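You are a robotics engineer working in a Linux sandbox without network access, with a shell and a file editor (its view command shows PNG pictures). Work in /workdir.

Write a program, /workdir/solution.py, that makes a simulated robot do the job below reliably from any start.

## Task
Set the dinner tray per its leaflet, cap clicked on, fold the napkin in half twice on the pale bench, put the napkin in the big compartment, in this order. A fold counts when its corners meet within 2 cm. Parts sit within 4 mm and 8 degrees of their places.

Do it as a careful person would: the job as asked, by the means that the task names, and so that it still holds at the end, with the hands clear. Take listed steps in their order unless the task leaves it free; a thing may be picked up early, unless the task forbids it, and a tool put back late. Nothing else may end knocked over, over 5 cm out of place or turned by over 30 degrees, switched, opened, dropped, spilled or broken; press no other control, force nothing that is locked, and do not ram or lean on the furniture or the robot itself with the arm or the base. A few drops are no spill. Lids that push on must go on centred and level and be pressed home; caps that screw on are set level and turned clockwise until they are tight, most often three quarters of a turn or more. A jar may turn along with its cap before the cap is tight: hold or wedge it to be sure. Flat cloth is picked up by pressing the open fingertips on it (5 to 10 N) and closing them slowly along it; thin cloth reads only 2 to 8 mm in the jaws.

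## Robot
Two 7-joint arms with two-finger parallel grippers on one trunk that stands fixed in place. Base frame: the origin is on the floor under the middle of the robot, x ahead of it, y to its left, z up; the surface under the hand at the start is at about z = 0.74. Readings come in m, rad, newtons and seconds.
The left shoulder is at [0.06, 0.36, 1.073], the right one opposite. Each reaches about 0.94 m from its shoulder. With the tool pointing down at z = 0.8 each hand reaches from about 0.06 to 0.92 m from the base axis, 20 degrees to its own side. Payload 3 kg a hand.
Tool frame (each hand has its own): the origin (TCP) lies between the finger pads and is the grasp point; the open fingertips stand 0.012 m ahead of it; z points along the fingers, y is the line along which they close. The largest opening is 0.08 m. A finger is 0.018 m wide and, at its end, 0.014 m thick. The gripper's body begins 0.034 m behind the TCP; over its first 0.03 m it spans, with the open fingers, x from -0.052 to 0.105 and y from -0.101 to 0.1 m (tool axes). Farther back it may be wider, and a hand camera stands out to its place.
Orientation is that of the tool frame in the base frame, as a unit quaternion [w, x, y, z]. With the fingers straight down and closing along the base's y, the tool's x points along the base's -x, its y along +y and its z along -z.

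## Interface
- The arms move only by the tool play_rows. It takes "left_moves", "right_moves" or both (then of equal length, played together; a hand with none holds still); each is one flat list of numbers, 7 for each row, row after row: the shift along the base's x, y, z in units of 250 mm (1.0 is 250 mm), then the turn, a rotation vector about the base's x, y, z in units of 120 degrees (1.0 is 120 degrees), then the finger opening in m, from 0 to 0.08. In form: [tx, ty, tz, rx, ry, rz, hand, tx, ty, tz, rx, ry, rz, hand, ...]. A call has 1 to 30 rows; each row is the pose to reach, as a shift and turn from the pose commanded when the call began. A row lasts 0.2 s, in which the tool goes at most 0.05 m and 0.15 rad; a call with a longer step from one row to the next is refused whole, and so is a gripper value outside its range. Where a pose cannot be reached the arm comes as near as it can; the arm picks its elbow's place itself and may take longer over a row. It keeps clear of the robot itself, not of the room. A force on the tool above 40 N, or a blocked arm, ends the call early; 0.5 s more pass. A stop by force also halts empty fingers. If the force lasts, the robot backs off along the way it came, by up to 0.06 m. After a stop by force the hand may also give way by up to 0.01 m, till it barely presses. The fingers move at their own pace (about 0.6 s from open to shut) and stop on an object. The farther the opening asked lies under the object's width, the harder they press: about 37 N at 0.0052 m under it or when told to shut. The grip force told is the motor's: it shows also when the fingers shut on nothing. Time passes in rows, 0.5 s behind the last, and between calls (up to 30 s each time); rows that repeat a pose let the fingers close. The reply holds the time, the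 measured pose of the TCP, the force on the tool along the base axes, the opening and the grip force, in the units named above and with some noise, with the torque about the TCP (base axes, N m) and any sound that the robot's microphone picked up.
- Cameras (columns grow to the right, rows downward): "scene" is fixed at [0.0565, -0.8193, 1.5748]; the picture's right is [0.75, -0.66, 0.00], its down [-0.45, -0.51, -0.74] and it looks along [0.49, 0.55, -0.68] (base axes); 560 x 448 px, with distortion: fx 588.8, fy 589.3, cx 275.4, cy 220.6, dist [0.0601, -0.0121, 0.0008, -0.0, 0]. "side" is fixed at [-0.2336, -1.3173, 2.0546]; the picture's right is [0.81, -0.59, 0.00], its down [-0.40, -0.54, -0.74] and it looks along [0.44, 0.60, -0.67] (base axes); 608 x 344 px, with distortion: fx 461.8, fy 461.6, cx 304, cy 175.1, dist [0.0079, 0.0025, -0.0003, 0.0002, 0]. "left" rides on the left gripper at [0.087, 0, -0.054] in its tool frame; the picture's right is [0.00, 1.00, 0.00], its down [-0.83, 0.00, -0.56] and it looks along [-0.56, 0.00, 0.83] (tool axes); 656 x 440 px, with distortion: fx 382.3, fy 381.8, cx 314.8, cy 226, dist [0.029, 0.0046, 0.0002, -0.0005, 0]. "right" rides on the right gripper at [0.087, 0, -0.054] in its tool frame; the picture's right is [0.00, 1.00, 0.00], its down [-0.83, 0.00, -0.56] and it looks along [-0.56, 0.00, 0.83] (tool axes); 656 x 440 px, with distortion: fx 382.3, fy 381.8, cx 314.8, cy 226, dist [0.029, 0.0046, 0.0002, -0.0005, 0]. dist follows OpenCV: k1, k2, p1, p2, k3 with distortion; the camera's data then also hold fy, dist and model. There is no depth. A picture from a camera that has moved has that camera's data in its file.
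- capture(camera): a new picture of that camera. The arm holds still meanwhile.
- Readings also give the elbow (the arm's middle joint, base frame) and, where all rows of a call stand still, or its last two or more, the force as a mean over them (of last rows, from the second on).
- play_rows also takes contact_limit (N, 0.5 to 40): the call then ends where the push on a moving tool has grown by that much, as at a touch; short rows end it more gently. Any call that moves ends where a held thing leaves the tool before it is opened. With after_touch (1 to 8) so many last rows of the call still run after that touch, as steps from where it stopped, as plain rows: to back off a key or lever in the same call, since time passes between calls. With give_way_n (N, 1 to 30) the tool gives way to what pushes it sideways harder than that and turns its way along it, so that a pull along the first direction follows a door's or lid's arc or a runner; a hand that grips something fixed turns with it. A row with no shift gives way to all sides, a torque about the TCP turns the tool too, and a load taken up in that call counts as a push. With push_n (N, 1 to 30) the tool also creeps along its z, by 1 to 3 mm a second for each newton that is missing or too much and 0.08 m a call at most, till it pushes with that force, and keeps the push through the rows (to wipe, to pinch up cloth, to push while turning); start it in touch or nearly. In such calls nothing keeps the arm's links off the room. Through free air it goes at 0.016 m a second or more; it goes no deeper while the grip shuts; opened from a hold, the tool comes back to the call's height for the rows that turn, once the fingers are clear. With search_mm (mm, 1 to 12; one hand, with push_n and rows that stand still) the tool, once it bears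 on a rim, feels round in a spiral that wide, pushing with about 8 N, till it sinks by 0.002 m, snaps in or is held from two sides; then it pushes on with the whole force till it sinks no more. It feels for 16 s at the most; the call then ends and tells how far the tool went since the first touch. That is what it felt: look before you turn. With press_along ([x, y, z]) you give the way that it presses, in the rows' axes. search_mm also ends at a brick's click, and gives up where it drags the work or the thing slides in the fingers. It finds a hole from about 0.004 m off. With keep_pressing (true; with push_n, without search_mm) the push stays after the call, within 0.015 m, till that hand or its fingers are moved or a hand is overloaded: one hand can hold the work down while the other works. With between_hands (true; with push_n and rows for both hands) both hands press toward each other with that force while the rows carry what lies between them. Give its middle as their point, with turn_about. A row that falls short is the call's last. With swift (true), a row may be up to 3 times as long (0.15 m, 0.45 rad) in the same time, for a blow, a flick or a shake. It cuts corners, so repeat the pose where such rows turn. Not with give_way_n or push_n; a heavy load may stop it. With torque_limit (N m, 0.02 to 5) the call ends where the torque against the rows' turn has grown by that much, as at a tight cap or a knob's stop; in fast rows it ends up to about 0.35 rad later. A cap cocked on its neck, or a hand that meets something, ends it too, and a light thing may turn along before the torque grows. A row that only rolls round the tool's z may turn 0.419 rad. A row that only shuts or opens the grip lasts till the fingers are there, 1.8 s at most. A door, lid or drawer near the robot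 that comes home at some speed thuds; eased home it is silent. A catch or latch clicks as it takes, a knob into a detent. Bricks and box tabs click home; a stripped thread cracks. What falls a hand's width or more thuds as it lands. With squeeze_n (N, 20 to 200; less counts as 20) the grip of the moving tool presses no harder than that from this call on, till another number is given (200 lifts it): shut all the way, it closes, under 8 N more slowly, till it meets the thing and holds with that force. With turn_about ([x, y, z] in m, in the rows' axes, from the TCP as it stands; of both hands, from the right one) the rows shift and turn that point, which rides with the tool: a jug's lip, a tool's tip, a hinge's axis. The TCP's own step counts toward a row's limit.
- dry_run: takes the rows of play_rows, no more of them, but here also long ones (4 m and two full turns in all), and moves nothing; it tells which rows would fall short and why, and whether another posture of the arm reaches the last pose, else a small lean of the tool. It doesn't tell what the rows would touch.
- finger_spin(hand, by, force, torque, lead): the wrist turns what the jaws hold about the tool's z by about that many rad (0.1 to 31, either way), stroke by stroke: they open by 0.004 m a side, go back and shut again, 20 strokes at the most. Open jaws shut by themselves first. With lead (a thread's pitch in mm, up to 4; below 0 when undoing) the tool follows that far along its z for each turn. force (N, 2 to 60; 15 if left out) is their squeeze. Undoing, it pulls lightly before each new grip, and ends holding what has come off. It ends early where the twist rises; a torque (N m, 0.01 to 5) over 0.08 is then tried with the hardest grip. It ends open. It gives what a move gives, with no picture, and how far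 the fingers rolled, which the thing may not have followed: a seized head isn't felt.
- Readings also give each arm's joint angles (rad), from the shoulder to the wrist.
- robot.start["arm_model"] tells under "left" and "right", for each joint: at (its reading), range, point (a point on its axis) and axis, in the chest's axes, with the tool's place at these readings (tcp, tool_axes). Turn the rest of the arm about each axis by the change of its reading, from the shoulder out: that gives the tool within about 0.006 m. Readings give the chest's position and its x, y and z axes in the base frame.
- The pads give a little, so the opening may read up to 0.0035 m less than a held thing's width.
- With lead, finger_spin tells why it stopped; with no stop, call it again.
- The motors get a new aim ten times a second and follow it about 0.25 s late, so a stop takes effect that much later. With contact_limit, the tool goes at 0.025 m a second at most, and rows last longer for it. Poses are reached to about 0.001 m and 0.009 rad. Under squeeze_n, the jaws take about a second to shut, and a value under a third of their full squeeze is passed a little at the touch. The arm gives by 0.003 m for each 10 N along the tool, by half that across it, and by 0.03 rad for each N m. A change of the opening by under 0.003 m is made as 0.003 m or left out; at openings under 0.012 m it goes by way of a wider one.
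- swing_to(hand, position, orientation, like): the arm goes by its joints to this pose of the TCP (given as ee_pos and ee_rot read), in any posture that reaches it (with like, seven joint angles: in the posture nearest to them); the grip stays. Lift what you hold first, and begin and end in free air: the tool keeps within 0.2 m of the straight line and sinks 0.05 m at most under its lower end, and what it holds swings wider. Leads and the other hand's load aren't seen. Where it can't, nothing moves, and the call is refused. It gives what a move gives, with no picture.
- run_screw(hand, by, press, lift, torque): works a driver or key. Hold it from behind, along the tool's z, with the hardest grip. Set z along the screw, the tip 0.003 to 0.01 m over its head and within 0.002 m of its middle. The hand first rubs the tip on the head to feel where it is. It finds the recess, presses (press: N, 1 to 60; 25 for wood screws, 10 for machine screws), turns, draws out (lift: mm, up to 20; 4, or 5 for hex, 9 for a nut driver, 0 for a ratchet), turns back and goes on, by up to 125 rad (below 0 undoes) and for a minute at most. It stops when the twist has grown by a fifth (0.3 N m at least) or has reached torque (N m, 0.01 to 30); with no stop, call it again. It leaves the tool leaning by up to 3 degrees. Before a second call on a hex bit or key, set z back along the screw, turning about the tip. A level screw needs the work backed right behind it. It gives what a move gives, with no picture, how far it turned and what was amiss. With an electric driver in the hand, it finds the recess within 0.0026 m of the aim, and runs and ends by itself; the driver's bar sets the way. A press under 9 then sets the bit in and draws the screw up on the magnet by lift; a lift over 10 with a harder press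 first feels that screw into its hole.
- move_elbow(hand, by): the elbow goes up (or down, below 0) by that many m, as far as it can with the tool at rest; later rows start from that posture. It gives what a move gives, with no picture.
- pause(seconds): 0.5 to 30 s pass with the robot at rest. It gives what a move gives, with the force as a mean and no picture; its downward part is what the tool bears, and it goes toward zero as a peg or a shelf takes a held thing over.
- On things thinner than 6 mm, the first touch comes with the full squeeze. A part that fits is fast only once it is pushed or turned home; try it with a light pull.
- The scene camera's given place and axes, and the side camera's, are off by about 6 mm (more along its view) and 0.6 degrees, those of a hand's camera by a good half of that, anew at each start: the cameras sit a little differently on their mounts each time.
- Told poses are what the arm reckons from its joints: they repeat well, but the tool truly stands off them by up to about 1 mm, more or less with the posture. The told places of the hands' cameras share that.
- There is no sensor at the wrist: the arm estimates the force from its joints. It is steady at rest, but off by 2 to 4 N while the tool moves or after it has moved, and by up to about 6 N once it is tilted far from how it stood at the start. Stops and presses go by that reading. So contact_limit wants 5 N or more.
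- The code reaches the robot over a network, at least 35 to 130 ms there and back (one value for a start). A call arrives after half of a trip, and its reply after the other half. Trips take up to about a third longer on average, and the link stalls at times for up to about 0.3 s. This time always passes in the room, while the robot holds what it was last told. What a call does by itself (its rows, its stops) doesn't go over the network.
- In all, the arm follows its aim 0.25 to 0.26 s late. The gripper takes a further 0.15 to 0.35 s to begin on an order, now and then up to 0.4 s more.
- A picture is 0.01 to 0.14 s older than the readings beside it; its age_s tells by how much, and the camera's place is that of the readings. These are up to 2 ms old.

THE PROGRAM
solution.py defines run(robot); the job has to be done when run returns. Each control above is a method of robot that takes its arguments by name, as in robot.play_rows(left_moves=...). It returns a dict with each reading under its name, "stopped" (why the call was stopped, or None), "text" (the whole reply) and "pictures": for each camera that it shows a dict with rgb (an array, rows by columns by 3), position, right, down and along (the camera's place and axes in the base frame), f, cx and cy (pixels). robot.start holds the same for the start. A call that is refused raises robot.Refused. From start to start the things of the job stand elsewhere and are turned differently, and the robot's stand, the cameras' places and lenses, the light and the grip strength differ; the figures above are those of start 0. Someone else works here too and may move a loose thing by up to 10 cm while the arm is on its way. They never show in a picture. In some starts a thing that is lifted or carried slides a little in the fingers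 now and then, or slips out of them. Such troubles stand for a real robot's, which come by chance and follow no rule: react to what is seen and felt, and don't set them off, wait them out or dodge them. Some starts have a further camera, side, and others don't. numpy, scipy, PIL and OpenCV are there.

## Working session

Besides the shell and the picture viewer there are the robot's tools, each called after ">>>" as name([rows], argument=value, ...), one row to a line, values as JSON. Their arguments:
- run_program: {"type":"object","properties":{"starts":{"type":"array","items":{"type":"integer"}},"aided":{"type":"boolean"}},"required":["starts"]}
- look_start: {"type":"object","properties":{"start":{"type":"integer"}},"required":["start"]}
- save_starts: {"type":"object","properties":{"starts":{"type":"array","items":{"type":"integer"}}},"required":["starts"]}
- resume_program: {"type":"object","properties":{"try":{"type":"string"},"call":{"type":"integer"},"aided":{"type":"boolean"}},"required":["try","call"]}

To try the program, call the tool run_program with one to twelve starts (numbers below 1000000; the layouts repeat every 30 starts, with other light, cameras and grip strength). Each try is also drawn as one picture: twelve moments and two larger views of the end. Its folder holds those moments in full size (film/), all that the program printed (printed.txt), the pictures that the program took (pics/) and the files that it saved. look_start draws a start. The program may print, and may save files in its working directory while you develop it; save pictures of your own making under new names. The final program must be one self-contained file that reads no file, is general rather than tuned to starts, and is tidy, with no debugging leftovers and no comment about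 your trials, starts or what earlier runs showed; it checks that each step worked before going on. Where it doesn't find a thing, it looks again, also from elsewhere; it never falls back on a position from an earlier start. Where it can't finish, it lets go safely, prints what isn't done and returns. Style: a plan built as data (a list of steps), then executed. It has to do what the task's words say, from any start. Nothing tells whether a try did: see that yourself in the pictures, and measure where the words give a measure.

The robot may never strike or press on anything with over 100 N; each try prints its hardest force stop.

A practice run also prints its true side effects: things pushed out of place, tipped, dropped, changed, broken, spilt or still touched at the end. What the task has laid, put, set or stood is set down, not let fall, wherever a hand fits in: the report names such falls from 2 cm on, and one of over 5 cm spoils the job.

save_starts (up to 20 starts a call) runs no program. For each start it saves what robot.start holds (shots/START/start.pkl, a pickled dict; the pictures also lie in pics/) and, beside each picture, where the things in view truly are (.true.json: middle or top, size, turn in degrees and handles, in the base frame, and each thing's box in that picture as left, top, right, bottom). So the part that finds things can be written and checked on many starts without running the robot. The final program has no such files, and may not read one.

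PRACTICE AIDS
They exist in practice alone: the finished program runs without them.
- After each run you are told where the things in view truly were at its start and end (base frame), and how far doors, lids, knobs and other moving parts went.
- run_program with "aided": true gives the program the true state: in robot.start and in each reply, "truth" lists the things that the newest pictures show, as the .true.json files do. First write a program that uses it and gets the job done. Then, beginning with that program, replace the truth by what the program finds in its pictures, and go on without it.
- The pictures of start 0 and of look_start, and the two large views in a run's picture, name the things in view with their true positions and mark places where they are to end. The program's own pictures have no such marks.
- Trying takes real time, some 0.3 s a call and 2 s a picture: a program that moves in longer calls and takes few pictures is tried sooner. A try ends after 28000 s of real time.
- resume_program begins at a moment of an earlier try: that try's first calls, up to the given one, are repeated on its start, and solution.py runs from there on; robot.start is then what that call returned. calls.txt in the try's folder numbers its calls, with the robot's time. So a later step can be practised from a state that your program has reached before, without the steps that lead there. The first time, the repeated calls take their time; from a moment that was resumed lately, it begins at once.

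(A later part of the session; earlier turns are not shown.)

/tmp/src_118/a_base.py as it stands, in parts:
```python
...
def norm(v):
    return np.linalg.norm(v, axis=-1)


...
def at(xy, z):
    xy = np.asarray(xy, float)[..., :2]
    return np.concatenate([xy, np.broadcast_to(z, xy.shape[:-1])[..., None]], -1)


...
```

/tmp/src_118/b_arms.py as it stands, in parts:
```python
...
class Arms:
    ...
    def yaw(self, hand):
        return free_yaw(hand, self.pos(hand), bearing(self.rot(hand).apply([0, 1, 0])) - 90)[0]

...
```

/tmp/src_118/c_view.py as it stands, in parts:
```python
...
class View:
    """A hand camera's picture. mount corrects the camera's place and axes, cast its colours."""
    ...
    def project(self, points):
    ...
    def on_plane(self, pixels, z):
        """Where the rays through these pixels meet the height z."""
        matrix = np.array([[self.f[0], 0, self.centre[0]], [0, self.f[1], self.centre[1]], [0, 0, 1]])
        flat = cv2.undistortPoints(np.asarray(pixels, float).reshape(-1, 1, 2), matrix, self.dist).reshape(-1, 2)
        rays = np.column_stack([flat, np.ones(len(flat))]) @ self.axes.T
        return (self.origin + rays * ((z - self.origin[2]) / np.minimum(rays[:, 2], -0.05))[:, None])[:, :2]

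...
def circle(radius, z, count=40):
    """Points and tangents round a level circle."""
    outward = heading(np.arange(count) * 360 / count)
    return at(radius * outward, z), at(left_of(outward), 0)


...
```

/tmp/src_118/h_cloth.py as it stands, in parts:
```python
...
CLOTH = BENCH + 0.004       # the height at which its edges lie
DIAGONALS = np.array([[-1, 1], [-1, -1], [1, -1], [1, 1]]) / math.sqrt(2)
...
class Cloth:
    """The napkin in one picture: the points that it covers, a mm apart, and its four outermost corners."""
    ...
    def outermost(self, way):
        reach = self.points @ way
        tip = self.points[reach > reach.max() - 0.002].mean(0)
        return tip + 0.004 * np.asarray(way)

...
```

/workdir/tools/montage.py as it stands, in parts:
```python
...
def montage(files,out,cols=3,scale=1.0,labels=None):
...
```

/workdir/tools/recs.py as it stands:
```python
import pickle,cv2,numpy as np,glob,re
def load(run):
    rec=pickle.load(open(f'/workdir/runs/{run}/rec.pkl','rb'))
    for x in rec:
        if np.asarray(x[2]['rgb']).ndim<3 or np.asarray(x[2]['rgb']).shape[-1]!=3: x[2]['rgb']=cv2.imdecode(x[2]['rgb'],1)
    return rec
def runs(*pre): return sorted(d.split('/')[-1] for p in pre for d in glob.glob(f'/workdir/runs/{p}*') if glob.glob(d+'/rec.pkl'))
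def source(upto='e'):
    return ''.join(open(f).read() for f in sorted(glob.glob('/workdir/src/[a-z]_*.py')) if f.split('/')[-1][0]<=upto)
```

```bash
cd /workdir; cat src/c_view.py src/f_job.py; cat dev/t3.py
```

```text
# ---------------------------------------------------------------- pictures

BENCH_TINT = np.array([0.12, -0.23])        # log(R/G) and log(B/G) of the pale bench in neutral light
FINGER_ROW = 350                            # the fingers show from this row down


def ramp(value, low, high):
    return np.clip((value - low) / (high - low), 0, 1)


class View:
    """A hand camera's picture. mount corrects the camera's place and axes, cast its colours."""

    def __init__(self, picture, mount=np.zeros(6), cast=np.zeros(2), opening=0.0):
        self.finger_gap = 1700 * opening
        self.told = (np.array(picture["position"], float),
                     Rotation.from_matrix(np.array([picture["right"], picture["down"], picture["along"]]).T))
        self.f = np.array([picture["f"], picture.get("fy", picture["f"])], float)
        self.centre = np.array([picture["cx"], picture["cy"]], float)
        self.dist = np.array(picture.get("dist", np.zeros(5)), float)
        self.rgb = np.asarray(picture["rgb"])
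        smooth = cv2.GaussianBlur(self.rgb.astype(np.float32), (0, 0), 0.8)
        self.tone = np.sqrt(smooth / 255)
        level = np.log(smooth + 6)
        self.red = level[..., 0] - level[..., 1] - np.float32(cast[0])
        self.blue = level[..., 2] - level[..., 1] - np.float32(cast[1])
        self.light = level[..., 1] - np.percentile(level[::4, ::4, 1], 90).astype(np.float32)
        self._mount(mount)

    def _mount(self, mount):
        position, rotation = self.told
        self.origin = position + rotation.apply(mount[:3])
        self.axes = (rotation * Rotation.from_rotvec(mount[3:])).as_matrix()

    def remounted(self, mount):
        other = copy.copy(self)
        other._mount(mount)
        return other

    def colour_cast(self):
        """How far the bench's tint in this picture lies from its tint in neutral light."""
        tints = np.stack([self.red, self.blue], -1)[self.light > -0.35] - BENCH_TINT
        cast = np.zeros(2)
        for reach in (0.16, 0.08, 0.05):
            near = tints[norm(tints - cast) < reach]
            cast = np.median(near, 0) if len(near) > 2000 else cast
        return cast

    def project(self, points):
        q = (np.asarray(points, float) - self.origin) @ self.axes
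        depth = np.maximum(q[..., 2], 1e-3)
        x, y = np.clip(q[..., 0] / depth, -1.6, 1.6), np.clip(q[..., 1] / depth, -1.6, 1.6)
        k1, k2, p1, p2, k3 = self.dist
        r2 = x * x + y * y
        radial = 1 + r2 * (k1 + r2 * (k2 + r2 * k3))
        u = x * radial + 2 * p1 * x * y + p2 * (r2 + 2 * x * x)
        v = y * radial + p1 * (r2 + 2 * y * y) + 2 * p2 * x * y
        return np.stack([u, v], -1) * self.f + self.centre

    def on_plane(self, pixels, z):
        """Where the rays through these pixels meet the height z."""
        matrix = np.array([[self.f[0], 0, self.centre[0]], [0, self.f[1], self.centre[1]], [0, 0, 1]])
        flat = cv2.undistortPoints(np.asarray(pixels, float).reshape(-1, 1, 2), matrix, self.dist).reshape(-1, 2)
        rays = np.column_stack([flat, np.ones(len(flat))]) @ self.axes.T
        return (self.origin + rays * ((z - self.origin[2]) / np.minimum(rays[:, 2], -0.05))[:, None])[:, :2]

    def shows(self, pixels, margin=3):
        u, v = pixels[..., 0], pixels[..., 1]
        last_row = np.where(np.abs(u - self.centre[0]) < self.finger_gap - margin, len(self.rgb) - 1, FINGER_ROW)
        return (u > margin) & (u < self.rgb.shape[1] - 1 - margin) & (v > margin) & (v < last_row - margin)

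    @staticmethod
    def sample(image, pixels):
        count = pixels.size // 2
        rows = np.resize(pixels.astype(np.float32), (count // 1000 + 1, 1000, 2))
        values = cv2.remap(np.asarray(image, np.float32), rows, None, cv2.INTER_LINEAR, borderMode=cv2.BORDER_REPLICATE)
        return values.reshape(rows.size // 2, -1)[:count].reshape(pixels.shape[:-1] + image.shape[2:])

    def from_above(self, image, grid, z):
        """An image's values on a grid of bench points at the height z, 0 where they are out of the picture."""
        pixels = self.project(at(grid, z))
        return self.sample(image, pixels) * self.shows(pixels)

    def grain(self):
        """The structure tensor: how strongly the picture changes along u and v."""
        du, dv = (cv2.Sobel(self.tone, cv2.CV_32F, *order) / 8 for order in ((1, 0), (0, 1)))
        tensor = np.dstack([np.sum(a * b, -1) for a, b in ((du, du), (du, dv), (dv, dv))])
        return cv2.GaussianBlur(tensor, (0, 0), 1.1)

    def traced(self, points, tangents):
        """How well edges run along all strokes of each outline (outline, stroke, point, xyz), from 0 to 1."""
        pixels = self.project(points)
        u, v = np.moveaxis(unit(self.project(points + 1e-4 * tangents) - pixels), -1, 0)
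        uu, uv, vv = np.moveaxis(self.sample(self.grain, pixels), -1, 0)
        along = np.abs(uu * u * u + 2 * uv * u * v + vv * v * v)
        clear = ramp(np.sqrt(np.abs(uu + vv - along)) - 1.3 * np.sqrt(along), 0.001, 0.012)
        drawn = u * u + v * v > 0.5
        shown = drawn & self.shows(pixels)
        counts = shown.sum(-1)
        strokes = np.log(0.1 + 0.9 * np.sum(clear * shown, -1) / np.maximum(counts, 1))
        whole = np.exp(np.sum(strokes * counts, -1) / np.maximum(counts.sum(-1), 1))
        return whole * np.minimum(1, counts.sum(-1) / (0.75 * drawn.sum((-1, -2))))

    def edges(self, points, tangents, reach, image):
        """Looks across a model's outline for edges, up to reach pixels off.

        Gives the edges' pixels, their normals, and their contrast (0 where out of the picture)."""
        pixels = self.project(points)
        normals = left_of(unit(self.project(points + 1e-4 * tangents) - pixels))
        steps = np.arange(-reach - 1.5, reach + 1.6, 0.5)
        lines = self.sample(image, pixels[:, None] + steps[:, None] * normals[:, None])
        slopes = norm((lines[:, 4:] - lines[:, :-4]).reshape(len(pixels), len(steps) - 4, -1))
        before, middle, after = slopes[:, :-2], slopes[:, 1:-1], slopes[:, 2:]
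        steps = steps[3:-3]
        peaks = middle * (middle >= before) * (middle > after)
        best = np.argmax(peaks * np.exp(-0.5 * (steps / reach) ** 2), 1)
        a, b, c, contrast = (v[np.arange(len(best)), best] for v in (before, middle, after, peaks))
        offsets = steps[best] + np.clip(0.25 * (a - c) / np.minimum(a - 2 * b + c, -1e-9), -0.25, 0.25)
        return pixels + offsets[:, None] * normals, normals, contrast * self.shows(pixels)


def settle(misses, start, spread, guess, weights, scale):
    """Robust least squares from a guess on; spread tells how far each parameter may lie from start."""
    x = (guess - start) / spread
    for _ in range(6):
        here = misses(start + x * spread)
        slopes = np.stack([misses(start + (x + step) * spread) - here for step in 0.01 * np.eye(len(x))], 1) / 0.01
        weighted = slopes.T * weights / (1 + (here / scale) ** 2)
        x = x - np.linalg.solve(weighted @ slopes + np.eye(len(x)), weighted @ here + x)
    return start + x * spread


def fit_outline(model, start, spread, reaches, guide=None, guess=None, faint=0.03):
    """Moves a model's parameters till its outline lies on the pictures' edges.

    model(parameters) lists (view, points, tangents). The wide searches go by the map guide(view), if given.
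    Gives the parameters and the share of the outline in view that has an edge under it."""
    start = np.asarray(start, float)
    best = start if guess is None else guess
    for reach in reaches:
        found = [view.edges(points, tangents, reach, guide(view) if guide and reach > 3 else view.tone)
                 for view, points, tangents in model(best)]
        pixels, normals, contrast = (np.concatenate(column) for column in zip(*found))
        weights = ramp(contrast, faint / 2, faint * 2)

        def misses(parameters):
            drawn = np.concatenate([view.project(points) for view, points, _ in model(parameters)])
            return np.sum((drawn - pixels) * normals, -1)

        best = settle(misses, start, np.asarray(spread, float), best, weights / 4, max(0.7, reach / 5))
    drawn = norm(normals) > 0.5
    shown = np.concatenate([view.shows(view.project(points)) for view, points, _ in model(best)]) & drawn
    return best, np.sum((np.abs(misses(best)) < 1.2) * weights) / max(np.sum(shown), np.sum(drawn) / 2)


def outline_of(corners, z, step=0.004, inset=0.008):
    """Points and tangents along the sides of a level polygon."""
    points, tangents = [], []
    for a, b in zip(corners, np.roll(corners, -1, 0)):
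        points.append(np.linspace(a + inset * unit(b - a), b - inset * unit(b - a), round(norm(b - a) / step)))
        tangents.append(np.tile(unit(b - a), (len(points[-1]), 1)))
    return at(np.concatenate(points), z), at(np.concatenate(tangents), 0)


def rectangle(length, width):
    return np.array([[-1, -1], [1, -1], [1, 1], [-1, 1]]) * [length / 2, width / 2]


def circle(radius, z, count=40):
    """Points and tangents round a level circle."""
    outward = heading(np.arange(count) * 360 / count)
    return at(radius * outward, z), at(left_of(outward), 0)


def joined(*outlines):
    return tuple(np.concatenate(column) for column in zip(*outlines))


def moved(outline, pose):
    """A level outline, shifted and turned to a pose."""
    points, tangents = outline
    return at(placed(points, pose), points[:, 2]), at(placed(tangents, (0, 0, pose[2])), tangents[:, 2])


def grid_round(xy, reach, step):
    ticks = np.arange(-reach, reach + step / 2, step)
    return np.asarray(xy[:2]) + np.stack(np.meshgrid(ticks, ticks, indexing="ij"), -1)


def patches(mask, least):
    """The mask's connected patches of at least so many cells, largest first."""
    labels, _ = ndimage.label(mask)
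    sizes = np.bincount(labels.ravel())[1:]
    return [labels == index + 1 for index in np.argsort(-sizes) if sizes[index] >= least]


# ---------------------------------------------------------------- what is known of the scene

class Job:
    def __init__(self, robot):
        self.arms = Arms(robot)
        self.mount = {hand: np.zeros(6) for hand in HANDS}
        self.cast = {}
        self.done = set()       # the results that have been checked and still hold
        self.tried = Counter()  # how often each result has been tried for
        self.edge = None        # x of the bench's front edge
        self.leaflet = self.tray = self.prep = None         # poses (x, y, yaw)
        self.loose = {part: [] for part in PARTS}           # poses (middle, tilt, yaw) of parts yet to be set
        self.offsets = {}       # for each filled seat, how far its part stands off it
        self.in_vain = []       # poses at which a closer look showed nothing
        self.lost_at = None     # where the right hand was when a step last failed
        self.napkin = None      # where the napkin was last seen or laid
        self.cloth = None       # how it lay at the last check

    def look(self, hand, waypoint=None):
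        if waypoint is not None:
            self.arms.travel(**{hand: waypoint})
        picture = self.arms.call("capture", camera=hand)["pictures"][hand]
        if hand not in self.cast:
            self.cast[hand] = View(picture).colour_cast()
        return View(picture, self.mount[hand], self.cast[hand], self.arms.opening(hand))

    def seat_pose(self, seat):
        """The pose of the part that sits, or is to sit, in a seat."""
        xy = placed(np.add(seat.spot, self.offsets.get(seat, self.offsets.get(seat.under, 0))), self.tray)
        if seat.part is STICK:
            return np.r_[xy, seat.foot + STICK.radius, 90, self.tray[2] + 90]
        return np.r_[xy, seat.foot + seat.part.height / 2, 0, 0]

    def floor(self, xy, margin=0.0):
        """The height of the bench and the trays at these points, with all that is raised widened by a margin."""
        z = np.full(xy.shape[:-1], BENCH)
        for pose, relief in ((self.prep, PREP_RELIEF), (self.tray, TRAY_RELIEF)):
            local = seen_from(xy, pose)
            for middle, size, height, raised in relief:
                z[np.all(np.abs(local - middle) < np.divide(size, 2) + raised * margin, -1)] = height
        return z

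    def heights(self, xy, margin, without=None):
        """The same with the leaflet and the parts, but for the one at the pose given."""
        behind, aside = np.moveaxis(seen_from(xy, self.leaflet), -1, 0)
        facing = np.abs(aside + LEAFLET_WIDTH / 2) < LEAFLET_WIDTH / 2 + margin
        z = np.maximum(self.floor(xy, margin), BENCH + facing * np.minimum((behind + margin) * LEAFLET_RISE, LEAFLET_HEIGHT))
        things = [(part, pose) for part, poses in self.loose.items() for pose in poses if pose is not without]
        for part, pose in things + [(seat.part, self.seat_pose(seat)) for seat in self.offsets]:
            upright, lying = np.abs(heading(pose[3]))
            along, across = np.abs(np.moveaxis(seen_from(xy, pose[[0, 1, 4]]), -1, 0))
            near = np.hypot(np.maximum(along - lying * part.height / 2, 0), across) < part.radius + margin
            z = np.maximum(z, near * (pose[2] + upright * part.height / 2 + lying * part.radius))
        return z

    def lowest(self, xy, yaw, underside, margin, without=None):
        """The lowest TCP height at which an upright hand, with these points as its underside, touches nothing."""
        return np.max(self.heights(placed(underside, (xy[0], xy[1], yaw)), margin, without) - underside[:, 2])


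def hand_underside(opening):
    """Points of the fingers, knuckles, body and camera of an upright hand at yaw 0, from its TCP."""
    boxes = ((-0.010, 0.010, opening / 2 + 0.015, -TIP), (-0.014, 0.014, opening / 2 + 0.024, 0.012),
             (-0.032, 0.032, 0.101, 0.034), (-0.107, 0.0, 0.024, 0.034))
    faces = [np.meshgrid(np.linspace(near, far, math.ceil((far - near) / 0.007) + 1),
                         np.linspace(-half, half, math.ceil(half / 0.0035) + 1), z) for near, far, half, z in boxes]
    return np.concatenate([np.stack(face, -1).reshape(-1, 3) for face in faces])


def park(arms, hand):
    if norm(arms.pos(hand) - PARKED[hand][0]) > 0.1:
        arms.travel(**{hand: PARKED[hand]})


def let_go(job):
    """Sets down whatever the hands hold, and takes them up."""
    arms = job.arms
    job.lost_at = arms.pos("right")[:2]
    if holding := [hand for hand in HANDS if arms.holds(hand)]:
        arms.follow({hand: [(at(arms.pos(hand), BENCH + TIP + 0.004),)] for hand in holding}, speed=0.025, contact_limit=6)
        arms.follow({hand: [(None, None, min(WIDE, arms.opening(hand) + 0.012))] for hand in holding})
    for hand in HANDS:
        if arms.pos(hand)[2] < SAFE_HEIGHT - 0.01:
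            outward = unit(arms.pos(hand)[:2] - SHOULDER[hand])
            arms.rise(hand, 0.04)
            arms.move(hand, (at(arms.pos(hand)[:2] + 0.01 * outward, SAFE_HEIGHT),))
    for hand in HANDS + HANDS[:1]:      # one arm may be in the other's way
        with contextlib.suppress(Failed):
            park(arms, hand)


# ---------------------------------------------------------------- the first look round

AHEAD_OF_RIGHT = ((0.56, -0.50), (0.60, -0.25), (0.60, -0.68), (0.52, 0.0))
PARKED = {"left": (np.array([0.45, 0.45, 1.08]), down(0), WIDE), "right": (np.array([0.50, -0.54, 1.07]), down(0), WIDE)}


def look_down_on(job, xy, height=0.30, pitch=15.0, turn=0.0):
    """A picture of a spot by the right hand's camera, from as near as that hand gets."""
    away = np.asarray(xy[:2]) - SHOULDER["right"]
    spot = SHOULDER["right"] + unit(away) * np.clip(norm(away), 0.38, 0.66)
    return job.look("right", looking_at(spot, height, np.clip(bearing(away) - 15, 0, 30) + turn, pitch))


def search_tray(job, spots, colour, size, height, pitch):
    """Looks at spot after spot till a tray shows whole; gives its rough pose and the picture."""
    for spot in spots:
        for _ in range(2):
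            view = look_down_on(job, spot, height, pitch)
            pose, whole = find_box(view, colour(view), size, TRAY_TOP, spot)
            if whole:
                return pose, view
            if pose is None:
                break
            spot = pose[:2] + np.clip(2 * (pose[:2] - spot), -0.04, 0.04)
    raise Failed("a tray is nowhere to be seen")


def find_dinner_tray(job):
    rough, view = search_tray(job, AHEAD_OF_RIGHT, tray_colour, TRAY_SIZE, 0.45, 34)
    job.tray = fit_tray([view], rough, job.mount["right"], 0)[0]
    return view


def survey(job):
    """Finds the trays, the bench's edge and the leaflet, and how the right camera sits on its mount."""
    job.arms.travel(left=PARKED["left"])
    views = [find_dinner_tray(job)]
    for yaw, z in ((-60, 0.94), (30, 0.94), (120, 0.94), (120, 0.86), (30, 0.86), (-60, 0.86)):
        job.arms.go({"right": (at(placed((-0.03, 0), job.tray), z), down(yaw))})
        views.append(job.look("right"))
    tray, mount, traced = fit_tray(views, job.tray, np.zeros(6), 1)
    if traced < 0.55:
        raise Failed("the dinner tray did not keep still")
    job.tray, job.mount["right"] = tray, mount
    job.leaflet = job.edge = None
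    for y in (-0.2, -0.3, -0.1):
        if job.leaflet is None:
            job.leaflet = find_leaflet(job.look("right", looking_at((0.72, y), 0.40, 0, 8)))
        if job.edge is None:
            job.edge = find_bench_edge(job.look("right", looking_at((0.44, y), 0.30, 0, 34)), y)
    if job.leaflet is None or job.edge is None:
        raise Failed("the leaflet or the bench's edge is not to be seen")
    rough, view = search_tray(job, ((0.47, 0.08), (0.50, -0.12), (0.58, 0.1)), prep_colour, PREP_SIZE, 0.36, 15)
    job.prep = fit_prep_tray(view, rough)
    note_parts(job, view)
    job.done.add(SURVEYED)


# tracing of cloth moves and state dumps; use after dev/t2.py
STATES={}
_attempt2=attempt
def attempt(job,action,step):
    ok=_attempt2(job,action,step)
    STATES[SPY[0].n]=pickle.dumps({k:(v if k!='cloth' or v is None else dict(vars(v),points=v.points[::7],view=getattr(v.view,'index',None))) for k,v in vars(job).items() if k in('mount','cast','edge','leaflet','tray','prep','napkin','cloth','deep_bite')}|{'done':[s.what for s in PLAN if s.result in job.done]})
    pickle.dump(STATES,open('states.pkl','wb')); return ok
def restore(run,call,undo=()):
    S=pickle.load(open(f'/workdir/runs/{run}/states.pkl','rb')); d=pickle.loads(S[max(k for k in S if k<=call)]); i0=Job.__init__
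    def init(self,robot):
        i0(self,robot)
        for k,v in d.items():
            if k=='cloth' and v is not None: c=Cloth.__new__(Cloth); vars(c).update(v); v=c; c.view=old_view(run,c.view) if vars(c).get('view') is not None else None
            if k=='done': v={s.result for s in PLAN if s.what in v and s.result not in undo}
            setattr(self,k,v)
        for st in PLAN[1:8]: self.offsets[st.result]=np.zeros(2)
        for h in HANDS:
            if self.arms.opening(h)<0.013: self.arms.grip[h]=0.0
        JOB[0]=self
    Job.__init__=init
JOB=[None]
_ji=Job.__init__
def _jinit(self,robot): _ji(self,robot); JOB[0]=self
Job.__init__=_jinit
def snap(tag,*cams):
    for c in cams:
        if c in HANDS: JOB[0].look(c,tag=tag)
        else:
            r=JOB[0].arms.call('capture',camera=c); pic=dict(r['pictures'][c]); pic['rgb']=cv2.imencode('.png',np.asarray(pic['rgb']))[1]
            REC.append((tag,c,pic,r.get('truth'),{}))
    A=JOB[0].arms
    print('N',tag,nap_line(),'tips',[(A.tips(h)*1000).round().astype(int).tolist() for h in HANDS])
def trace(fn,first,cams):
    """plays the go() calls of function fn pose by pose from its first-th go on, with pictures"""
    g0=Arms.go; count=[0,0]
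    def go(self,*poses,**k):
        if sys._getframe(1).f_code.co_name!=fn: return g0(self,*poses,**k)
        count[0]+=1
        if count[0]<first: return g0(self,*poses,**k)
        for p in poses:
            g0(self,p,**k); count[1]+=1; snap(f'{fn}{count[1]}',*cams)
    Arms.go=go
def stop_after(result):
    del PLAN[[s.result for s in PLAN].index(result)+1:]
def variant(options):
    k=int(open('/workdir/variant').read()); open('/workdir/variant','w').write(str(k+1)); print('V',k,options[k%len(options)]); return options[k%len(options)]
def true_corners(job):
    C,_=nap(); job.cloth.corners=C[:,:2].copy()
def before(name,f):
    """runs f(job) before the step function name"""
    for i,s in enumerate(PLAN):
        if s.act.__name__==name:
            def g(job,r,a=s.act): f(job); a(job,r)
            g.__name__=name; PLAN[i]=s._replace(act=g)
def old_view(run,i):
    x=pickle.load(open(f'/workdir/runs/{run}/rec.pkl','rb'))[i]
    return View(dict(x[2],rgb=cv2.imdecode(x[2]['rgb'],1)),x[4]['mount'],x[4]['cast'],x[4][x[1]+'_opening'])
```

```bash
cd /workdir; cat runs/118_start301/pics/303_right.json | head -c 900; echo; tail -32 runs/118_start301/calls.txt | cut -c1-140; ls runs/118_start301/pics | wc -l; cat tools/montage.py
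```

```text
{"position": [0.6133, -0.5265, 1.0395], "right": [0.0073, 1.0, 0.0034], "down": [1.0, -0.0073, 0.0066], "along": [0.0066, 0.0034, -1.0], "f": 382.3, "cx": 314.8, "cy": 226.0, "fy": 381.8, "dist": [0.029, 0.0046, 0.0002, -0.0005, 0], "model": "radial", "age_s": 0.046}
230 564.8 s play_rows
231 564.8 s capture
232 569.9 s play_rows
233 569.9 s capture
234 572.3 s play_rows
235 574.2 s play_rows
236 575.4 s play_rows
237 577.4 s play_rows
238 582.0 s play_rows
239 583.9 s play_rows
240 588.5 s play_rows
241 589.7 s play_rows
242 593.4 s play_rows
243 597.4 s play_rows
244 597.5 s capture
245 601.5 s play_rows
246 605.8 s play_rows
247 611.8 s play_rows
248 617.7 s play_rows
249 621.5 s play_rows
250 624.6 s play_rows
251 624.6 s capture
252 627.5 s play_rows
253 629.7 s play_rows
254 630.6 s play_rows
255 635.4 s play_rows
256 636.9 s play_rows
257 638.5 s play_rows
258 644.9 s play_rows
259 647.8 s play_rows
260 650.5 s play_rows
261 650.6 s capture
116
import sys,cv2,numpy as np
def montage(files,out,cols=3,scale=1.0,labels=None):
    ims=[]
    for i,f in enumerate(files):
        im=cv2.imread(f) if isinstance(f,str) else f
        if im is None: continue
        if scale!=1: im=cv2.resize(im,None,fx=scale,fy=scale,interpolation=cv2.INTER_AREA if scale<1 else cv2.INTER_CUBIC)
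        im=im.copy()
        lab=labels[i] if labels else (f if isinstance(f,str) else str(i))
        cv2.putText(im,lab[-40:],(4,14),0,0.45,(0,0,0),3);cv2.putText(im,lab[-40:],(4,14),0,0.45,(0,255,255),1)
        ims.append(im)
    h=max(i.shape[0] for i in ims);w=max(i.shape[1] for i in ims)
    rows=(len(ims)+cols-1)//cols
    M=np.zeros((rows*h,cols*w,3),np.uint8)
    for k,im in enumerate(ims):
        r,c=divmod(k,cols);M[r*h:r*h+im.shape[0],c*w:c*w+im.shape[1]]=im
    cv2.imwrite(out,M)
if __name__=='__main__':
    montage(sys.argv[4:],sys.argv[1],int(sys.argv[2]),float(sys.argv[3]))
```

```bash
cd /workdir; python3 tools/montage.py view/out.png 4 0.5 $(ls runs/118_start301/pics/*.png | tail -8) $(ls runs/118_start302/pics/*.png | tail -8)
```

```text
(no output)
```

View /workdir/view/out.png

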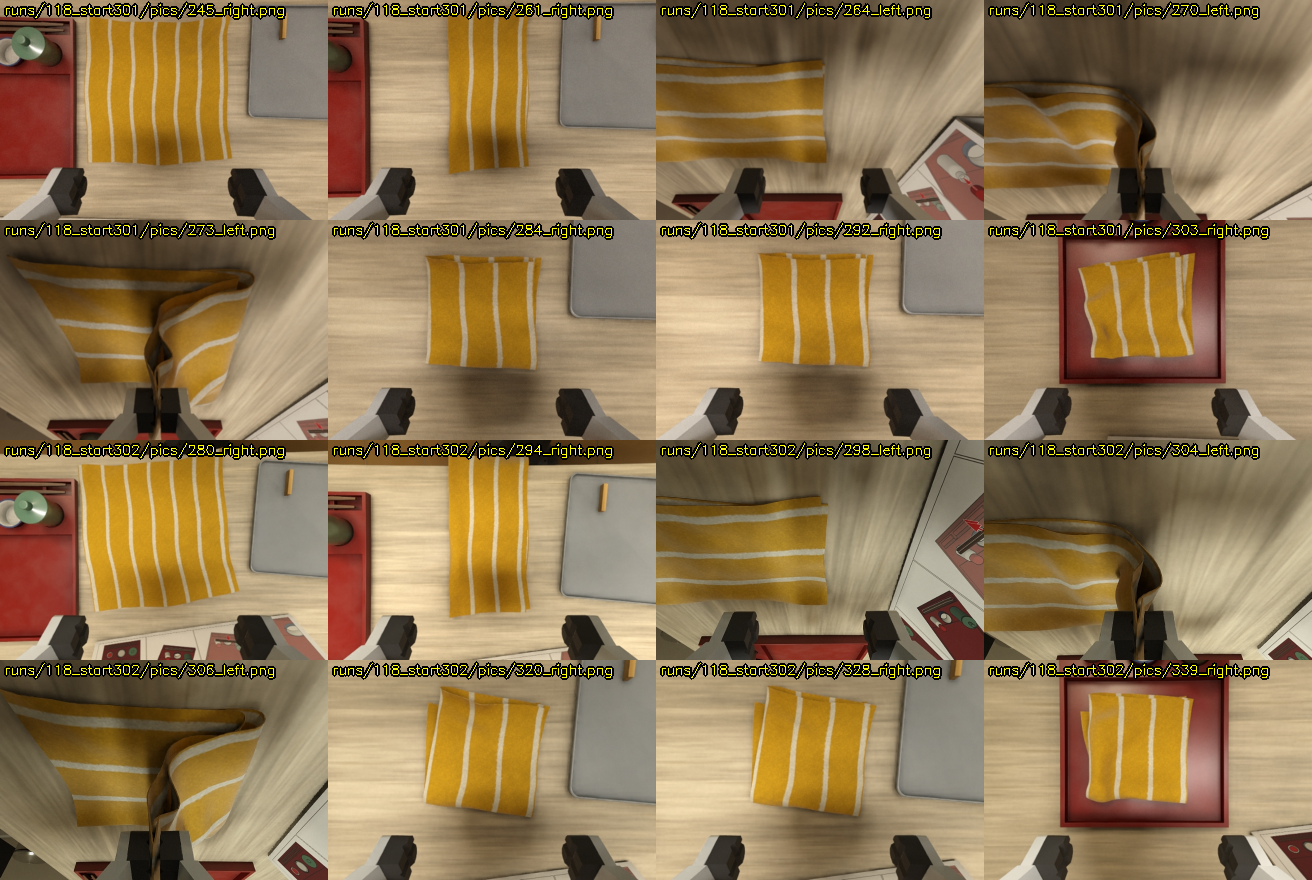

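```bash
cd /workdir; cat > tools/stowd.py <<'E'
import sys,re,glob,ast,numpy as np
A=[]
for pre in sys.argv[1:]:
  for d in sorted(glob.glob(f'/workdir/runs/{pre}_*')):
    try: L=open(d+'/log.txt').read().split('\n')
    except: continue
    s=[i for i,l in enumerate(L) if l.startswith('STEP') and ' stow call' in l]
    if not s: continue
    N=lambda l:np.array(ast.literal_eval(l[l.index('[['):l.index(']]')+2]))
    b=[N(l) for l in L[:s[0]] if l.startswith('N [[')][-1]; a=[N(l) for l in L[s[0]:] if l.startswith('N [[')]
    if not a: continue
    a=a[0]; o=[float(m[1]) for l in L[s[0]:] if (m:=re.search(r'r\[\d+\].*?o=([\d.]+)',l))]
    o=[v for v in o if v<.02]
    f=lambda v:'(%3d %3d %2d)'%tuple(np.round(v))
    cs=[l for l in L[:s[0]] if l.startswith('C overlook')][-1]; ce=[l for l in L[s[0]:] if l.startswith('C overlook')][0]
    cs,ce=N(cs),N(ce); yaw=lambda c:np.degrees(np.arctan2(*(c[2]-c[1]+c[3]-c[0])[::-1]))
    print(d.split('/')[-1].replace('start','s'),'before c1',f(b[1]-b[0]),'c3',f(b[3]-b[0]),'| d c1',f(a[1]-a[0]-b[1]+b[0]),'c2',f(a[2]-a[0]-b[2]+b[0]),'c3',f(a[3]-a[0]-b[3]+b[0]),'yaw %3.0f %3.0f'%(yaw(cs),yaw(ce)),'c0',b[0,:2],a[0,:2],'o',o[:4])
E
python3 tools/stowd.py 113 114 115 116 117 | cut -c1-190
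```

```text
113_s32 before c1 (  6  -9  0) c3 ( 17  -2  9) | d c1 ( -1   8  0) c2 ( -4  -8  0) c3 ( -2  -7  0) yaw  -1 -14 c0 [418 -68] [ 521 -421] o [0.0046, 0.0046, 0.0043, 0.0043]
113_s33 before c1 (  8 -13  1) c3 (  8 -18 13) | d c1 ( -1   3 -1) c2 ( -6  -7 -6) c3 ( -8  -8 -4) yaw  -4 -18 c0 [478 -31] [ 528 -420] o [0.0055, 0.0053, 0.0045, 0.0045]
113_s36 before c1 (  5 -10  0) c3 ( 13  -3  7) | d c1 (  2   4 -1) c2 (  6   5 -3) c3 (  0  -2 -2) yaw   0  -2 c0 [472 -71] [ 498 -448] o [0.0084, 0.0061, 0.0034, 0.0034]
113_s38 before c1 (  5  -9 -4) c3 ( 14   0  6) | d c1 ( -1   2 -1) c2 ( -2  -9 -1) c3 ( -4  -7 -2) yaw   1 -12 c0 [476 -58] [ 519 -427] o [0.0054, 0.0042, 0.0038, 0.0038]
113_s39 before c1 (  5 -19  0) c3 ( 10  23  0) | d c1 (  0   7  0) c2 ( -5  -3  0) c3 ( -3  -4  0) yaw  -9  -5 c0 [476 -86] [ 486 -454] o [0.0031, 0.0029, 0.0029, 0.0029]
113_s41 before c1 (  6 -10  0) c3 ( 13  -2  8) | d c1 ( -1   3  0) c2 ( -6 -12 -1) c3 ( -4  -8  0) yaw   1  -8 c0 [475 -43] [ 512 -426] o [0.0029, 0.0029, 0.0029, 0.0029]
113_s44 before c1 (  8 -10  0) c3 ( 10  15  0) | d c1 (  1   3  0) c2 ( -8 -12  0) c3 ( -7 -12  0) yaw  -6  -4 c0 [470 -90] [ 499 -453] o [0.007, 0.0061, 0.0061, 0.006]
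113_s47 before c1 ( 23 -21  1) c3 ( 12   0  5) | d c1 ( -1   2 -6) c2 ( -1  -6  0) c3 ( -1 -11  2) yaw  -1  -5 c0 [419 -81] [ 507 -443] o [0.0082, 0.0038, 0.0034, 0.0034]
113_s50 before c1 (  2 -10 -5) c3 (  8  -6  6) | d c1 (  0   4  0) c2 ( -3  -5 -1) c3 ( -3  -7 -1) yaw   0 -10 c0 [525 -24] [ 568 -374] o [0.0034, 0.0034, 0.0034, 0.0034]
114_s50 before c1 (  7  -8  0) c3 (  0  -1  8) | d c1 ( -1   2  0) c2 ( -6  -6  2) c3 ( -2  -8  1) yaw   0 -17 c0 [522 -30] [ 565 -388] o [0.0058, 0.0044, 0.0041, 0.0041]
115_s122 before c1 (  6  -9 -1) c3 ( 16  17  2) | d c1 ( -2   2  0) c2 ( -2   2  1) c3 ( -2  -3 -1) yaw  -7 -11 c0 [417 -68] [ 504 -459] o [0.0104, 0.0049, 0.0039, 0.0038]
115_s123 before c1 (  4  -9 -2) c3 (  1  -2  7) | d c1 ( -1   1  1) c2 (  2  -4  1) c3 ( -1  -5  0) yaw   0 -12 c0 [471 -56] [ 522 -433] o [0.0056, 0.0046, 0.0027, 0.0027]
115_s124 before c1 (  3  -9 -1) c3 (  6  11 -1) | d c1 (  1   1 -1) c2 ( -2   2 -1) c3 ( -2   0 -1) yaw  -8   1 c0 [474 -73] [ 493 -465] o [0.0067, 0.0038, 0.0036, 0.0036]
115_s125 before c1 (  4  -8  0) c3 (  5   9  6) | d c1 (  1   3  0) c2 (  1   5 -4) c3 ( -1   1 -3) yaw  -5  -4 c0 [476 -70] [ 498 -460] o [0.0071, 0.0054, 0.0031, 0.0031]
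115_s126 before c1 (  4  -9 -1) c3 (  4   7  2) | d c1 (  1   3  0) c2 (  1   3  0) c3 ( -1   1  1) yaw  -6  -5 c0 [475 -64] [ 502 -460] o [0.0072, 0.0046, 0.0034, 0.0034]
115_s129 before c1 (  4  -9 -4) c3 (  0  -6  0) | d c1 (  2   6  1) c2 ( -1   1 -1) c3 ( -1  -1  0) yaw  -2  -1 c0 [477 -58] [ 498 -456] o [0.0072, 0.0056, 0.0056, 0.0054]
115_s137 before c1 (  5 -14  0) c3 (  7  13  4) | d c1 (  0   4  0) c2 (  1   1 -1) c3 ( -1  -2 -1) yaw -12 -13 c0 [420 -70] [ 509 -444] o [0.0129, 0.0129, 0.0129, 0.0129]
115_s139 before c1 (  5 -10 -1) c3 (  1   6  6) | d c1 (  2   4  0) c2 ( -3  -1 -2) c3 ( -2  -5  0) yaw  -7   1 c0 [482 -64] [ 498 -465] o [0.0059, 0.003, 0.0029, 0.0029]
115_s140 before c1 (  5  -8  0) c3 ( 11   9  4) | d c1 (  0   2  0) c2 ( -1   0 -3) c3 ( -2  -2 -2) yaw  -0  -1 c0 [526 -42] [ 547 -409] o [0.0034, 0.0034, 0.0034, 0.0034]
116_s150 before c1 (  3  -8  0) c3 ( -2  -2  6) | d c1 (  0   2 -2) c2 ( -1  -6 -4) c3 ( -1  -9 -2) yaw  -2  -7 c0 [477 -74] [ 516 -435] o [0.0067, 0.0053, 0.0026, 0.0026]
116_s151 before c1 (  5 -10 -2) c3 ( -3  -4  7) | d c1 (  0   6 -1) c2 ( -2  -2 -3) c3 (  1  -2 -1) yaw   2  -5 c0 [463 -73] [ 508 -445] o [0.0069, 0.0057, 0.0039, 0.0037]
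116_s152 before c1 (  3 -11 -1) c3 (  9   7  4) | d c1 (  1   2  0) c2 (  3   1  0) c3 ( -1  -1  0) yaw  -6 -10 c0 [422 -68] [ 513 -441] o [0.0077, 0.0055, 0.0036, 0.0036]
116_s158 before c1 (  3  -9  0) c3 ( -6  -4  8) | d c1 (  0   3 -1) c2 ( -1  -4 -1) c3 (  1  -2 -2) yaw   2  -5 c0 [474 -64] [ 502 -448] o [0.0056, 0.0049, 0.0046, 0.0045]
116_s160 before c1 (  4  -4 -4) c3 ( -8 -10  5) | d c1 (  0   5 -3) c2 ( -2  -1 -5) c3 ( -1  -4 -5) yaw   2  -1 c0 [475 -67] [ 506 -446] o [0.0068, 0.006, 0.006, 0.006]
116_s161 before c1 (  2  -9 -1) c3 (  0   6 -1) | d c1 (  3   3  0) c2 ( -2  -5  3) c3 ( -5 -10  6) yaw  -5   1 c0 [479 -34] [ 502 -459] o [0.0077, 0.0031, 0.0031, 0.0029]
116_s162 before c1 (  4 -10  0) c3 (  5   0  0) | d c1 (  0   6 -1) c2 (  1  -6  1) c3 (  1  -4  2) yaw  -5 -11 c0 [408 -66] [ 515 -433] o [0.0076, 0.0064, 0.0064, 0.0064]
116_s163 before c1 (  4  -9  0) c3 (-11  -8  2) | d c1 (  0   2 -1) c2 ( -5  -3 -1) c3 ( -2  -5 -2) yaw   3  -0 c0 [477 -64] [ 510 -447] o [0.0071, 0.0031, 0.0031, 0.0031]
116_s165 before c1 (  3 -10  0) c3 (  6  11  3) | d c1 (  0   0 -1) c2 ( -1   0 -1) c3 ( -1  -1  0) yaw  -6  -8 c0 [477 -71] [ 507 -445] o [0.007, 0.005, 0.005, 0.005]
116_s167 before c1 (  8  -9 -1) c3 (  3   2  0) | d c1 (  0   3 -1) c2 ( -5  -7 -2) c3 ( -4 -11 -1) yaw  -0  -7 c0 [422 -84] [ 517 -435] o [0.007, 0.0024, 0.0024, 0.0024]
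116_s182 before c1 (  4 -10 -5) c3 (  2  -4  5) | d c1 (  0   3 -1) c2 ( -3  -5 -1) c3 ( -2  -6 -2) yaw  -2 -16 c0 [417 -71] [ 529 -425] o [0.0064, 0.0062, 0.0062, 0.006]
116_s192 before c1 (  3 -10  0) c3 (  8  11  3) | d c1 (  1   0 -1) c2 (  1  -4  2) c3 ( -2  -7  4) yaw -12 -11 c0 [409 -58] [ 513 -444] o [0.0067, 0.0059, 0.0027, 0.0027]
117_s153 before c1 (  4  -8 -1) c3 (  4  10  4) | d c1 (  1   2  0) c2 ( -4  -7  2) c3 ( -1  -8  2) yaw  -8  -3 c0 [475 -48] [ 497 -453] o [0.0032, 0.003, 0.003, 0.003]
117_s154 before c1 (  4  -8  0) c3 (  4   1  9) | d c1 (  1   2  0) c2 ( -3   0 -1) c3 ( -1   0  0) yaw  -1  -0 c0 [477 -82] [ 496 -454] o [0.0043, 0.0039, 0.0036, 0.0036]
117_s155 before c1 (  6  -5  0) c3 (  1  -6  1) | d c1 (  1   1 -1) c2 ( -5  -9 -3) c3 ( -5 -10 -3) yaw  -3 -14 c0 [472 -69] [ 528 -430] o [0.0051, 0.0048, 0.0045, 0.0045]
117_s156 before c1 (  5  -7 -1) c3 (  8  -7  9) | d c1 ( -2  -1 -1) c2 (  3  -5 -1) c3 ( -3  -5  0) yaw  -1 -15 c0 [477 -66] [ 531 -420] o [0.0041, 0.004, 0.004, 0.004]
117_s157 before c1 (-28  28  0) c3 (-28  25  1) | d c1 (  9  11  2) c2 (  6   1  3) c3 (  3   1  1) yaw   4  -9 c0 [ 500 -115] [ 541 -475] o [0.0078, 0.0063, 0.0033, 0.0033]
117_s159 before c1 (  2 -10  0) c3 (  7   6  4) | d c1 (  1   3  0) c2 ( -6  -4  5) c3 ( -3  -4  4) yaw -12 -13 c0 [485 -51] [ 508 -454] o [0.0084, 0.0057, 0.0037, 0.0037]
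117_s164 before c1 (  7  -5 -1) c3 (  7   6  6) | d c1 (  0   1  0) c2 ( -1  -5  0) c3 ( -1  -4  0) yaw  -1  -7 c0 [469 -81] [ 507 -447] o [0.0081, 0.0062, 0.006, 0.0034]
117_s166 before c1 (  4  -6  0) c3 (  7   7  8) | d c1 (  0   3  0) c2 ( -5  -4  0) c3 ( -1  -3  2) yaw  -2  -8 c0 [476 -55] [ 509 -445] o [0.0068, 0.0056, 0.003, 0.003]
117_s168 before c1 (  5 -10  0) c3 (  5   5  7) | d c1 (  2   5  0) c2 ( -2  -6  2) c3 ( -2  -7  1) yaw  -6  -3 c0 [461 -80] [ 499 -445] o [0.008, 0.0035, 0.0032, 0.0032]
117_s170 before c1 (  4 -10  0) c3 (  7  11  3) | d c1 (  2   6  0) c2 ( -4  -7  3) c3 ( -2  -7  6) yaw  -2  -4 c0 [524 -35] [ 548 -401] o [0.0058, 0.0048, 0.004, 0.004]
117_s197 before c1 (  4 -12  0) c3 (  7   9  4) | d c1 (  6   9  0) c2 ( -3   8  1) c3 ( -3   2  1) yaw  -8   3 c0 [420 -76] [ 489 -476] o [0.0066, 0.0028, 0.0028, 0.0028]
117_s212 before c1 (  7 -10 -1) c3 (  0   3  7) | d c1 (  1   4  0) c2 (  3  -2  1) c3 (  0  -4  0) yaw  -2   1 c0 [417 -71] [ 493 -453] o [0.0065, 0.0038, 0.0035, 0.0035]
```

```bash
cd /workdir; cat tools/crop.py; python3 - <<'E'
import sys; sys.path.insert(0,'/workdir/tools')
from recs import *
print([(i,x[0],x[1]) for i,x in enumerate(load('117_start156'))][-14:])
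E
python3 tools/crop.py 6 0.72 .42 .72 -.28 0.0 "117_start156:freeR|released|iron" "117_start156:32" "117_start156:34"  "117_start153:freeR|released|iron" "117_start153:32" "117_start153:34"
```

```text
import sys; sys.path.insert(0,'/workdir/tools')
from recs import *
from montage import montage
exec(source('z'))
# crop.py cols scale x0 x1 y0 y1 run:regex
cols,sc=int(sys.argv[1]),float(sys.argv[2]); x0,x1,y0,y1=map(int,sys.argv[3:7]); ims=[];labs=[]
for a in sys.argv[7:]:
    r,rx=a.split(':')
    for i,x in enumerate(load(r)):
        if re.fullmatch(rx,x[0]) or re.fullmatch(rx,str(i)):
            im=np.asarray(x[2]['rgb'])[...,::-1].astype(float); im=np.clip(255*(im/np.percentile(im,99))**.75,0,255).astype(np.uint8)
            im=cv2.resize(im[y0:y1,x0:x1],None,fx=sc,fy=sc,interpolation=cv2.INTER_CUBIC)
            v=View(x[2],x[4].get('mount',np.zeros(6)))
            for t in x[3] or []:
                if t['name']=='napkin':
                    for k,p in enumerate(v.project(np.array(t['own_corners']))):
                        cv2.circle(im,(int((p[0]-x0)*sc),int((p[1]-y0)*sc)),2,[(255,0,0),(0,0,255),(0,140,0),(255,0,255)][k],-1)
            ims.append(im); labs.append(r.replace('start','s')+f' {i} '+x[0])
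montage(ims,'/workdir/view/out.png',cols,1.0,labs)
[(21, 'see_napkin', 'right'), (22, 'see_napkin', 'right'), (23, 'see_napkin', 'right'), (24, 'see_napkin', 'right'), (25, 'left_sees', 'left'), (26, 'left_sees', 'left'), (27, 'freeR', 'right'), (28, 'left_sees', 'left'), (29, 'released', 'left'), (30, 'iron', 'left'), (31, 'iron', 'left'), (32, 'see_napkin', 'right'), (33, 'see_napkin', 'right'), (34, 'see_napkin', 'right')]Traceback (most recent call last):
  File "/workdir/tools/crop.py", line 6, in <module>
    cols,sc=int(sys.argv[1]),float(sys.argv[2]); x0,x1,y0,y1=map(int,sys.argv[3:7]); ims=[];labs=[]
                                                 ^^^^^^^^^^^
ValueError: invalid literal for int() with base 10: '.42'
```

```bash
cd /workdir; cat > tools/top.py <<'E'
import sys; sys.path.insert(0,'/workdir/tools')
from recs import *
from montage import montage
exec(source('z'))
# top.py cols scale half run:regex|-k  : top view round the napkin's near-left corner of the run's last-but-k overlook
cols,sc,half=int(sys.argv[1]),float(sys.argv[2]),float(sys.argv[3]); ims=[];labs=[]
for a in sys.argv[4:]:
    r,rx=a.split(':'); R=load(r); m=None
    for i,x in enumerate(R):
        if not(re.fullmatch(rx,x[0]) or re.fullmatch(rx,str(i)) or re.fullmatch(rx,str(i-len(R)))): continue
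        t=[t for t in x[3] or [] if t['name']=='napkin']
        if not t: continue
        C=np.array(t[0]['own_corners']); v=View(x[2],x[4].get('mount',np.zeros(6)))
        if m is None or norm(m-C[0,:2]-(0.08,-0.08))>.08: m=C[0,:2]+(0.08,-0.08)
        im0=np.asarray(x[2]['rgb'])[...,::-1].astype(float); im0=np.clip(im0*235/np.percentile(im0,99),0,255).astype(np.uint8)
        s=np.arange(half,-half,-0.001/sc); X,Y=np.meshgrid(m[0]+s,m[1]+s,indexing='ij')
        uv=v.project(np.stack([X,Y,0*X+.744],-1)).astype(np.float32); im=cv2.remap(im0,uv[...,0],uv[...,1],cv2.INTER_CUBIC)
        for j,c in enumerate(C):
            p=v.on_plane(v.project(c),.744)[0]; q=(int((m[1]+half-p[1])*1000*sc),int((m[0]+half-p[0])*1000*sc))
            cv2.circle(im,q,2,[(255,0,0),(0,0,255),(0,140,0),(255,0,255)][j],-1)
        ims.append(im); labs.append(r.replace('start','s')+f' {i} '+x[0][:6])
montage(ims,'/workdir/view/out.png',cols,1.0,labs)
E
python3 tools/top.py 7 0.72 0.125 117_start{156,153,154,170}:'freeR|released|iron|-7|-3|-1'
```

```text
(no output)
```

View /workdir/view/out.png

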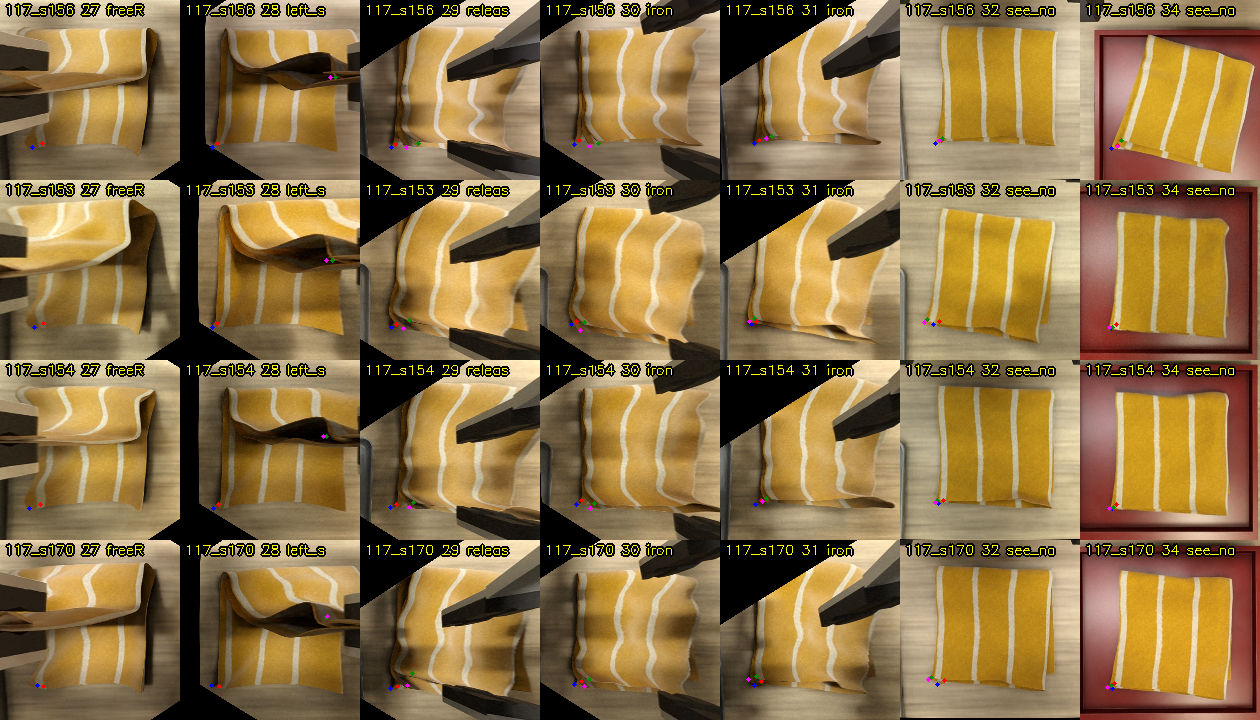

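```bash
cd /workdir; cat > /tmp/w/fr.py <<'E'
import sys; sys.path.insert(0,'/workdir/tools')
from recs import *
from montage import montage
exec(source('z'))
ims=[];labs=[]
def tc(x): return np.array([t for t in x[3] if t['name']=='napkin'][0]['own_corners'])
for r in runs('117'):
    R=load(r); k=[i for i,x in enumerate(R) if x[0]=='freeR'][-1]
    x=R[k]; C=tc(x); v=View(x[2],x[4]['mount'],x[4]['cast'],x[4]['right_opening'])
    H=(np.array(x[4]['left_ee_pos'])+np.array(x[4]['right_ee_pos']))/2
    cl=Cloth(v,lambda p:(p[...,0]>.3)&(p[...,0]<H[0]-0.02))
    P=cl.points; nr=cl.outermost(DIAGONALS[1]); nl=cl.outermost(DIAGONALS[0])
    ys=[P[np.abs(P[:,0]-nr[0]-d)<.003][:,1].min() for d in (0.012,0.03,0.05,0.065)]
    xs=[P[np.abs(P[:,1]-nr[1]-d)<.003][:,0].min() for d in (0.015,0.04,0.07,0.10,0.13)]
    rel=tc(R[k+2]); Hr=(np.array(R[k+2][4]['left_ee_pos'])+np.array(R[k+2][4]['right_ee_pos']))/2
    e=[i for i,y in enumerate(R) if i>k and y[0]=='see_napkin'][0]; E=tc(R[e])
    f=lambda a: np.round(np.array(a)*1000).astype(int).tolist()
    print(r[-3:],'c0-H',f(C[0]-H)[:2],'c1-c0',f(C[1]-C[0])[:2],'nl-c0',f(nl-C[0,:2]),'nr-c0',f(nr-C[0,:2]),'edge y',f(np.array(ys)-H[1]),'hem x',f(np.array(xs)-C[0,0]),'move',f(Hr-H)[:2],'out',f(E[3]-E[0]),f(E[2]-E[1]))
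    ims.append(np.asarray(x[2]['rgb'])[...,::-1].copy()); labs.append(r[-3:])
    for p in (nr,nl): cv2.circle(ims[-1],tuple(int(a) for a in v.project(at(p,CLOTH))),4,(255,0,0),-1)
montage(ims[:6],'/workdir/view/out.png',3,0.55,labs)
E
python3 /tmp/w/fr.py
```

```text
Traceback (most recent call last):
  File "/tmp/w/fr.py", line 14, in <module>
    xs=[P[np.abs(P[:,1]-nr[1]-d)<.003][:,0].min() for d in (0.015,0.04,0.07,0.10,0.13)]
        ~~~~~~~~~~~~~~~~~~~~~~~~~~~~~~~~~~~~~~~^^
ValueError: zero-size array to reduction operation minimum which has no identity
```

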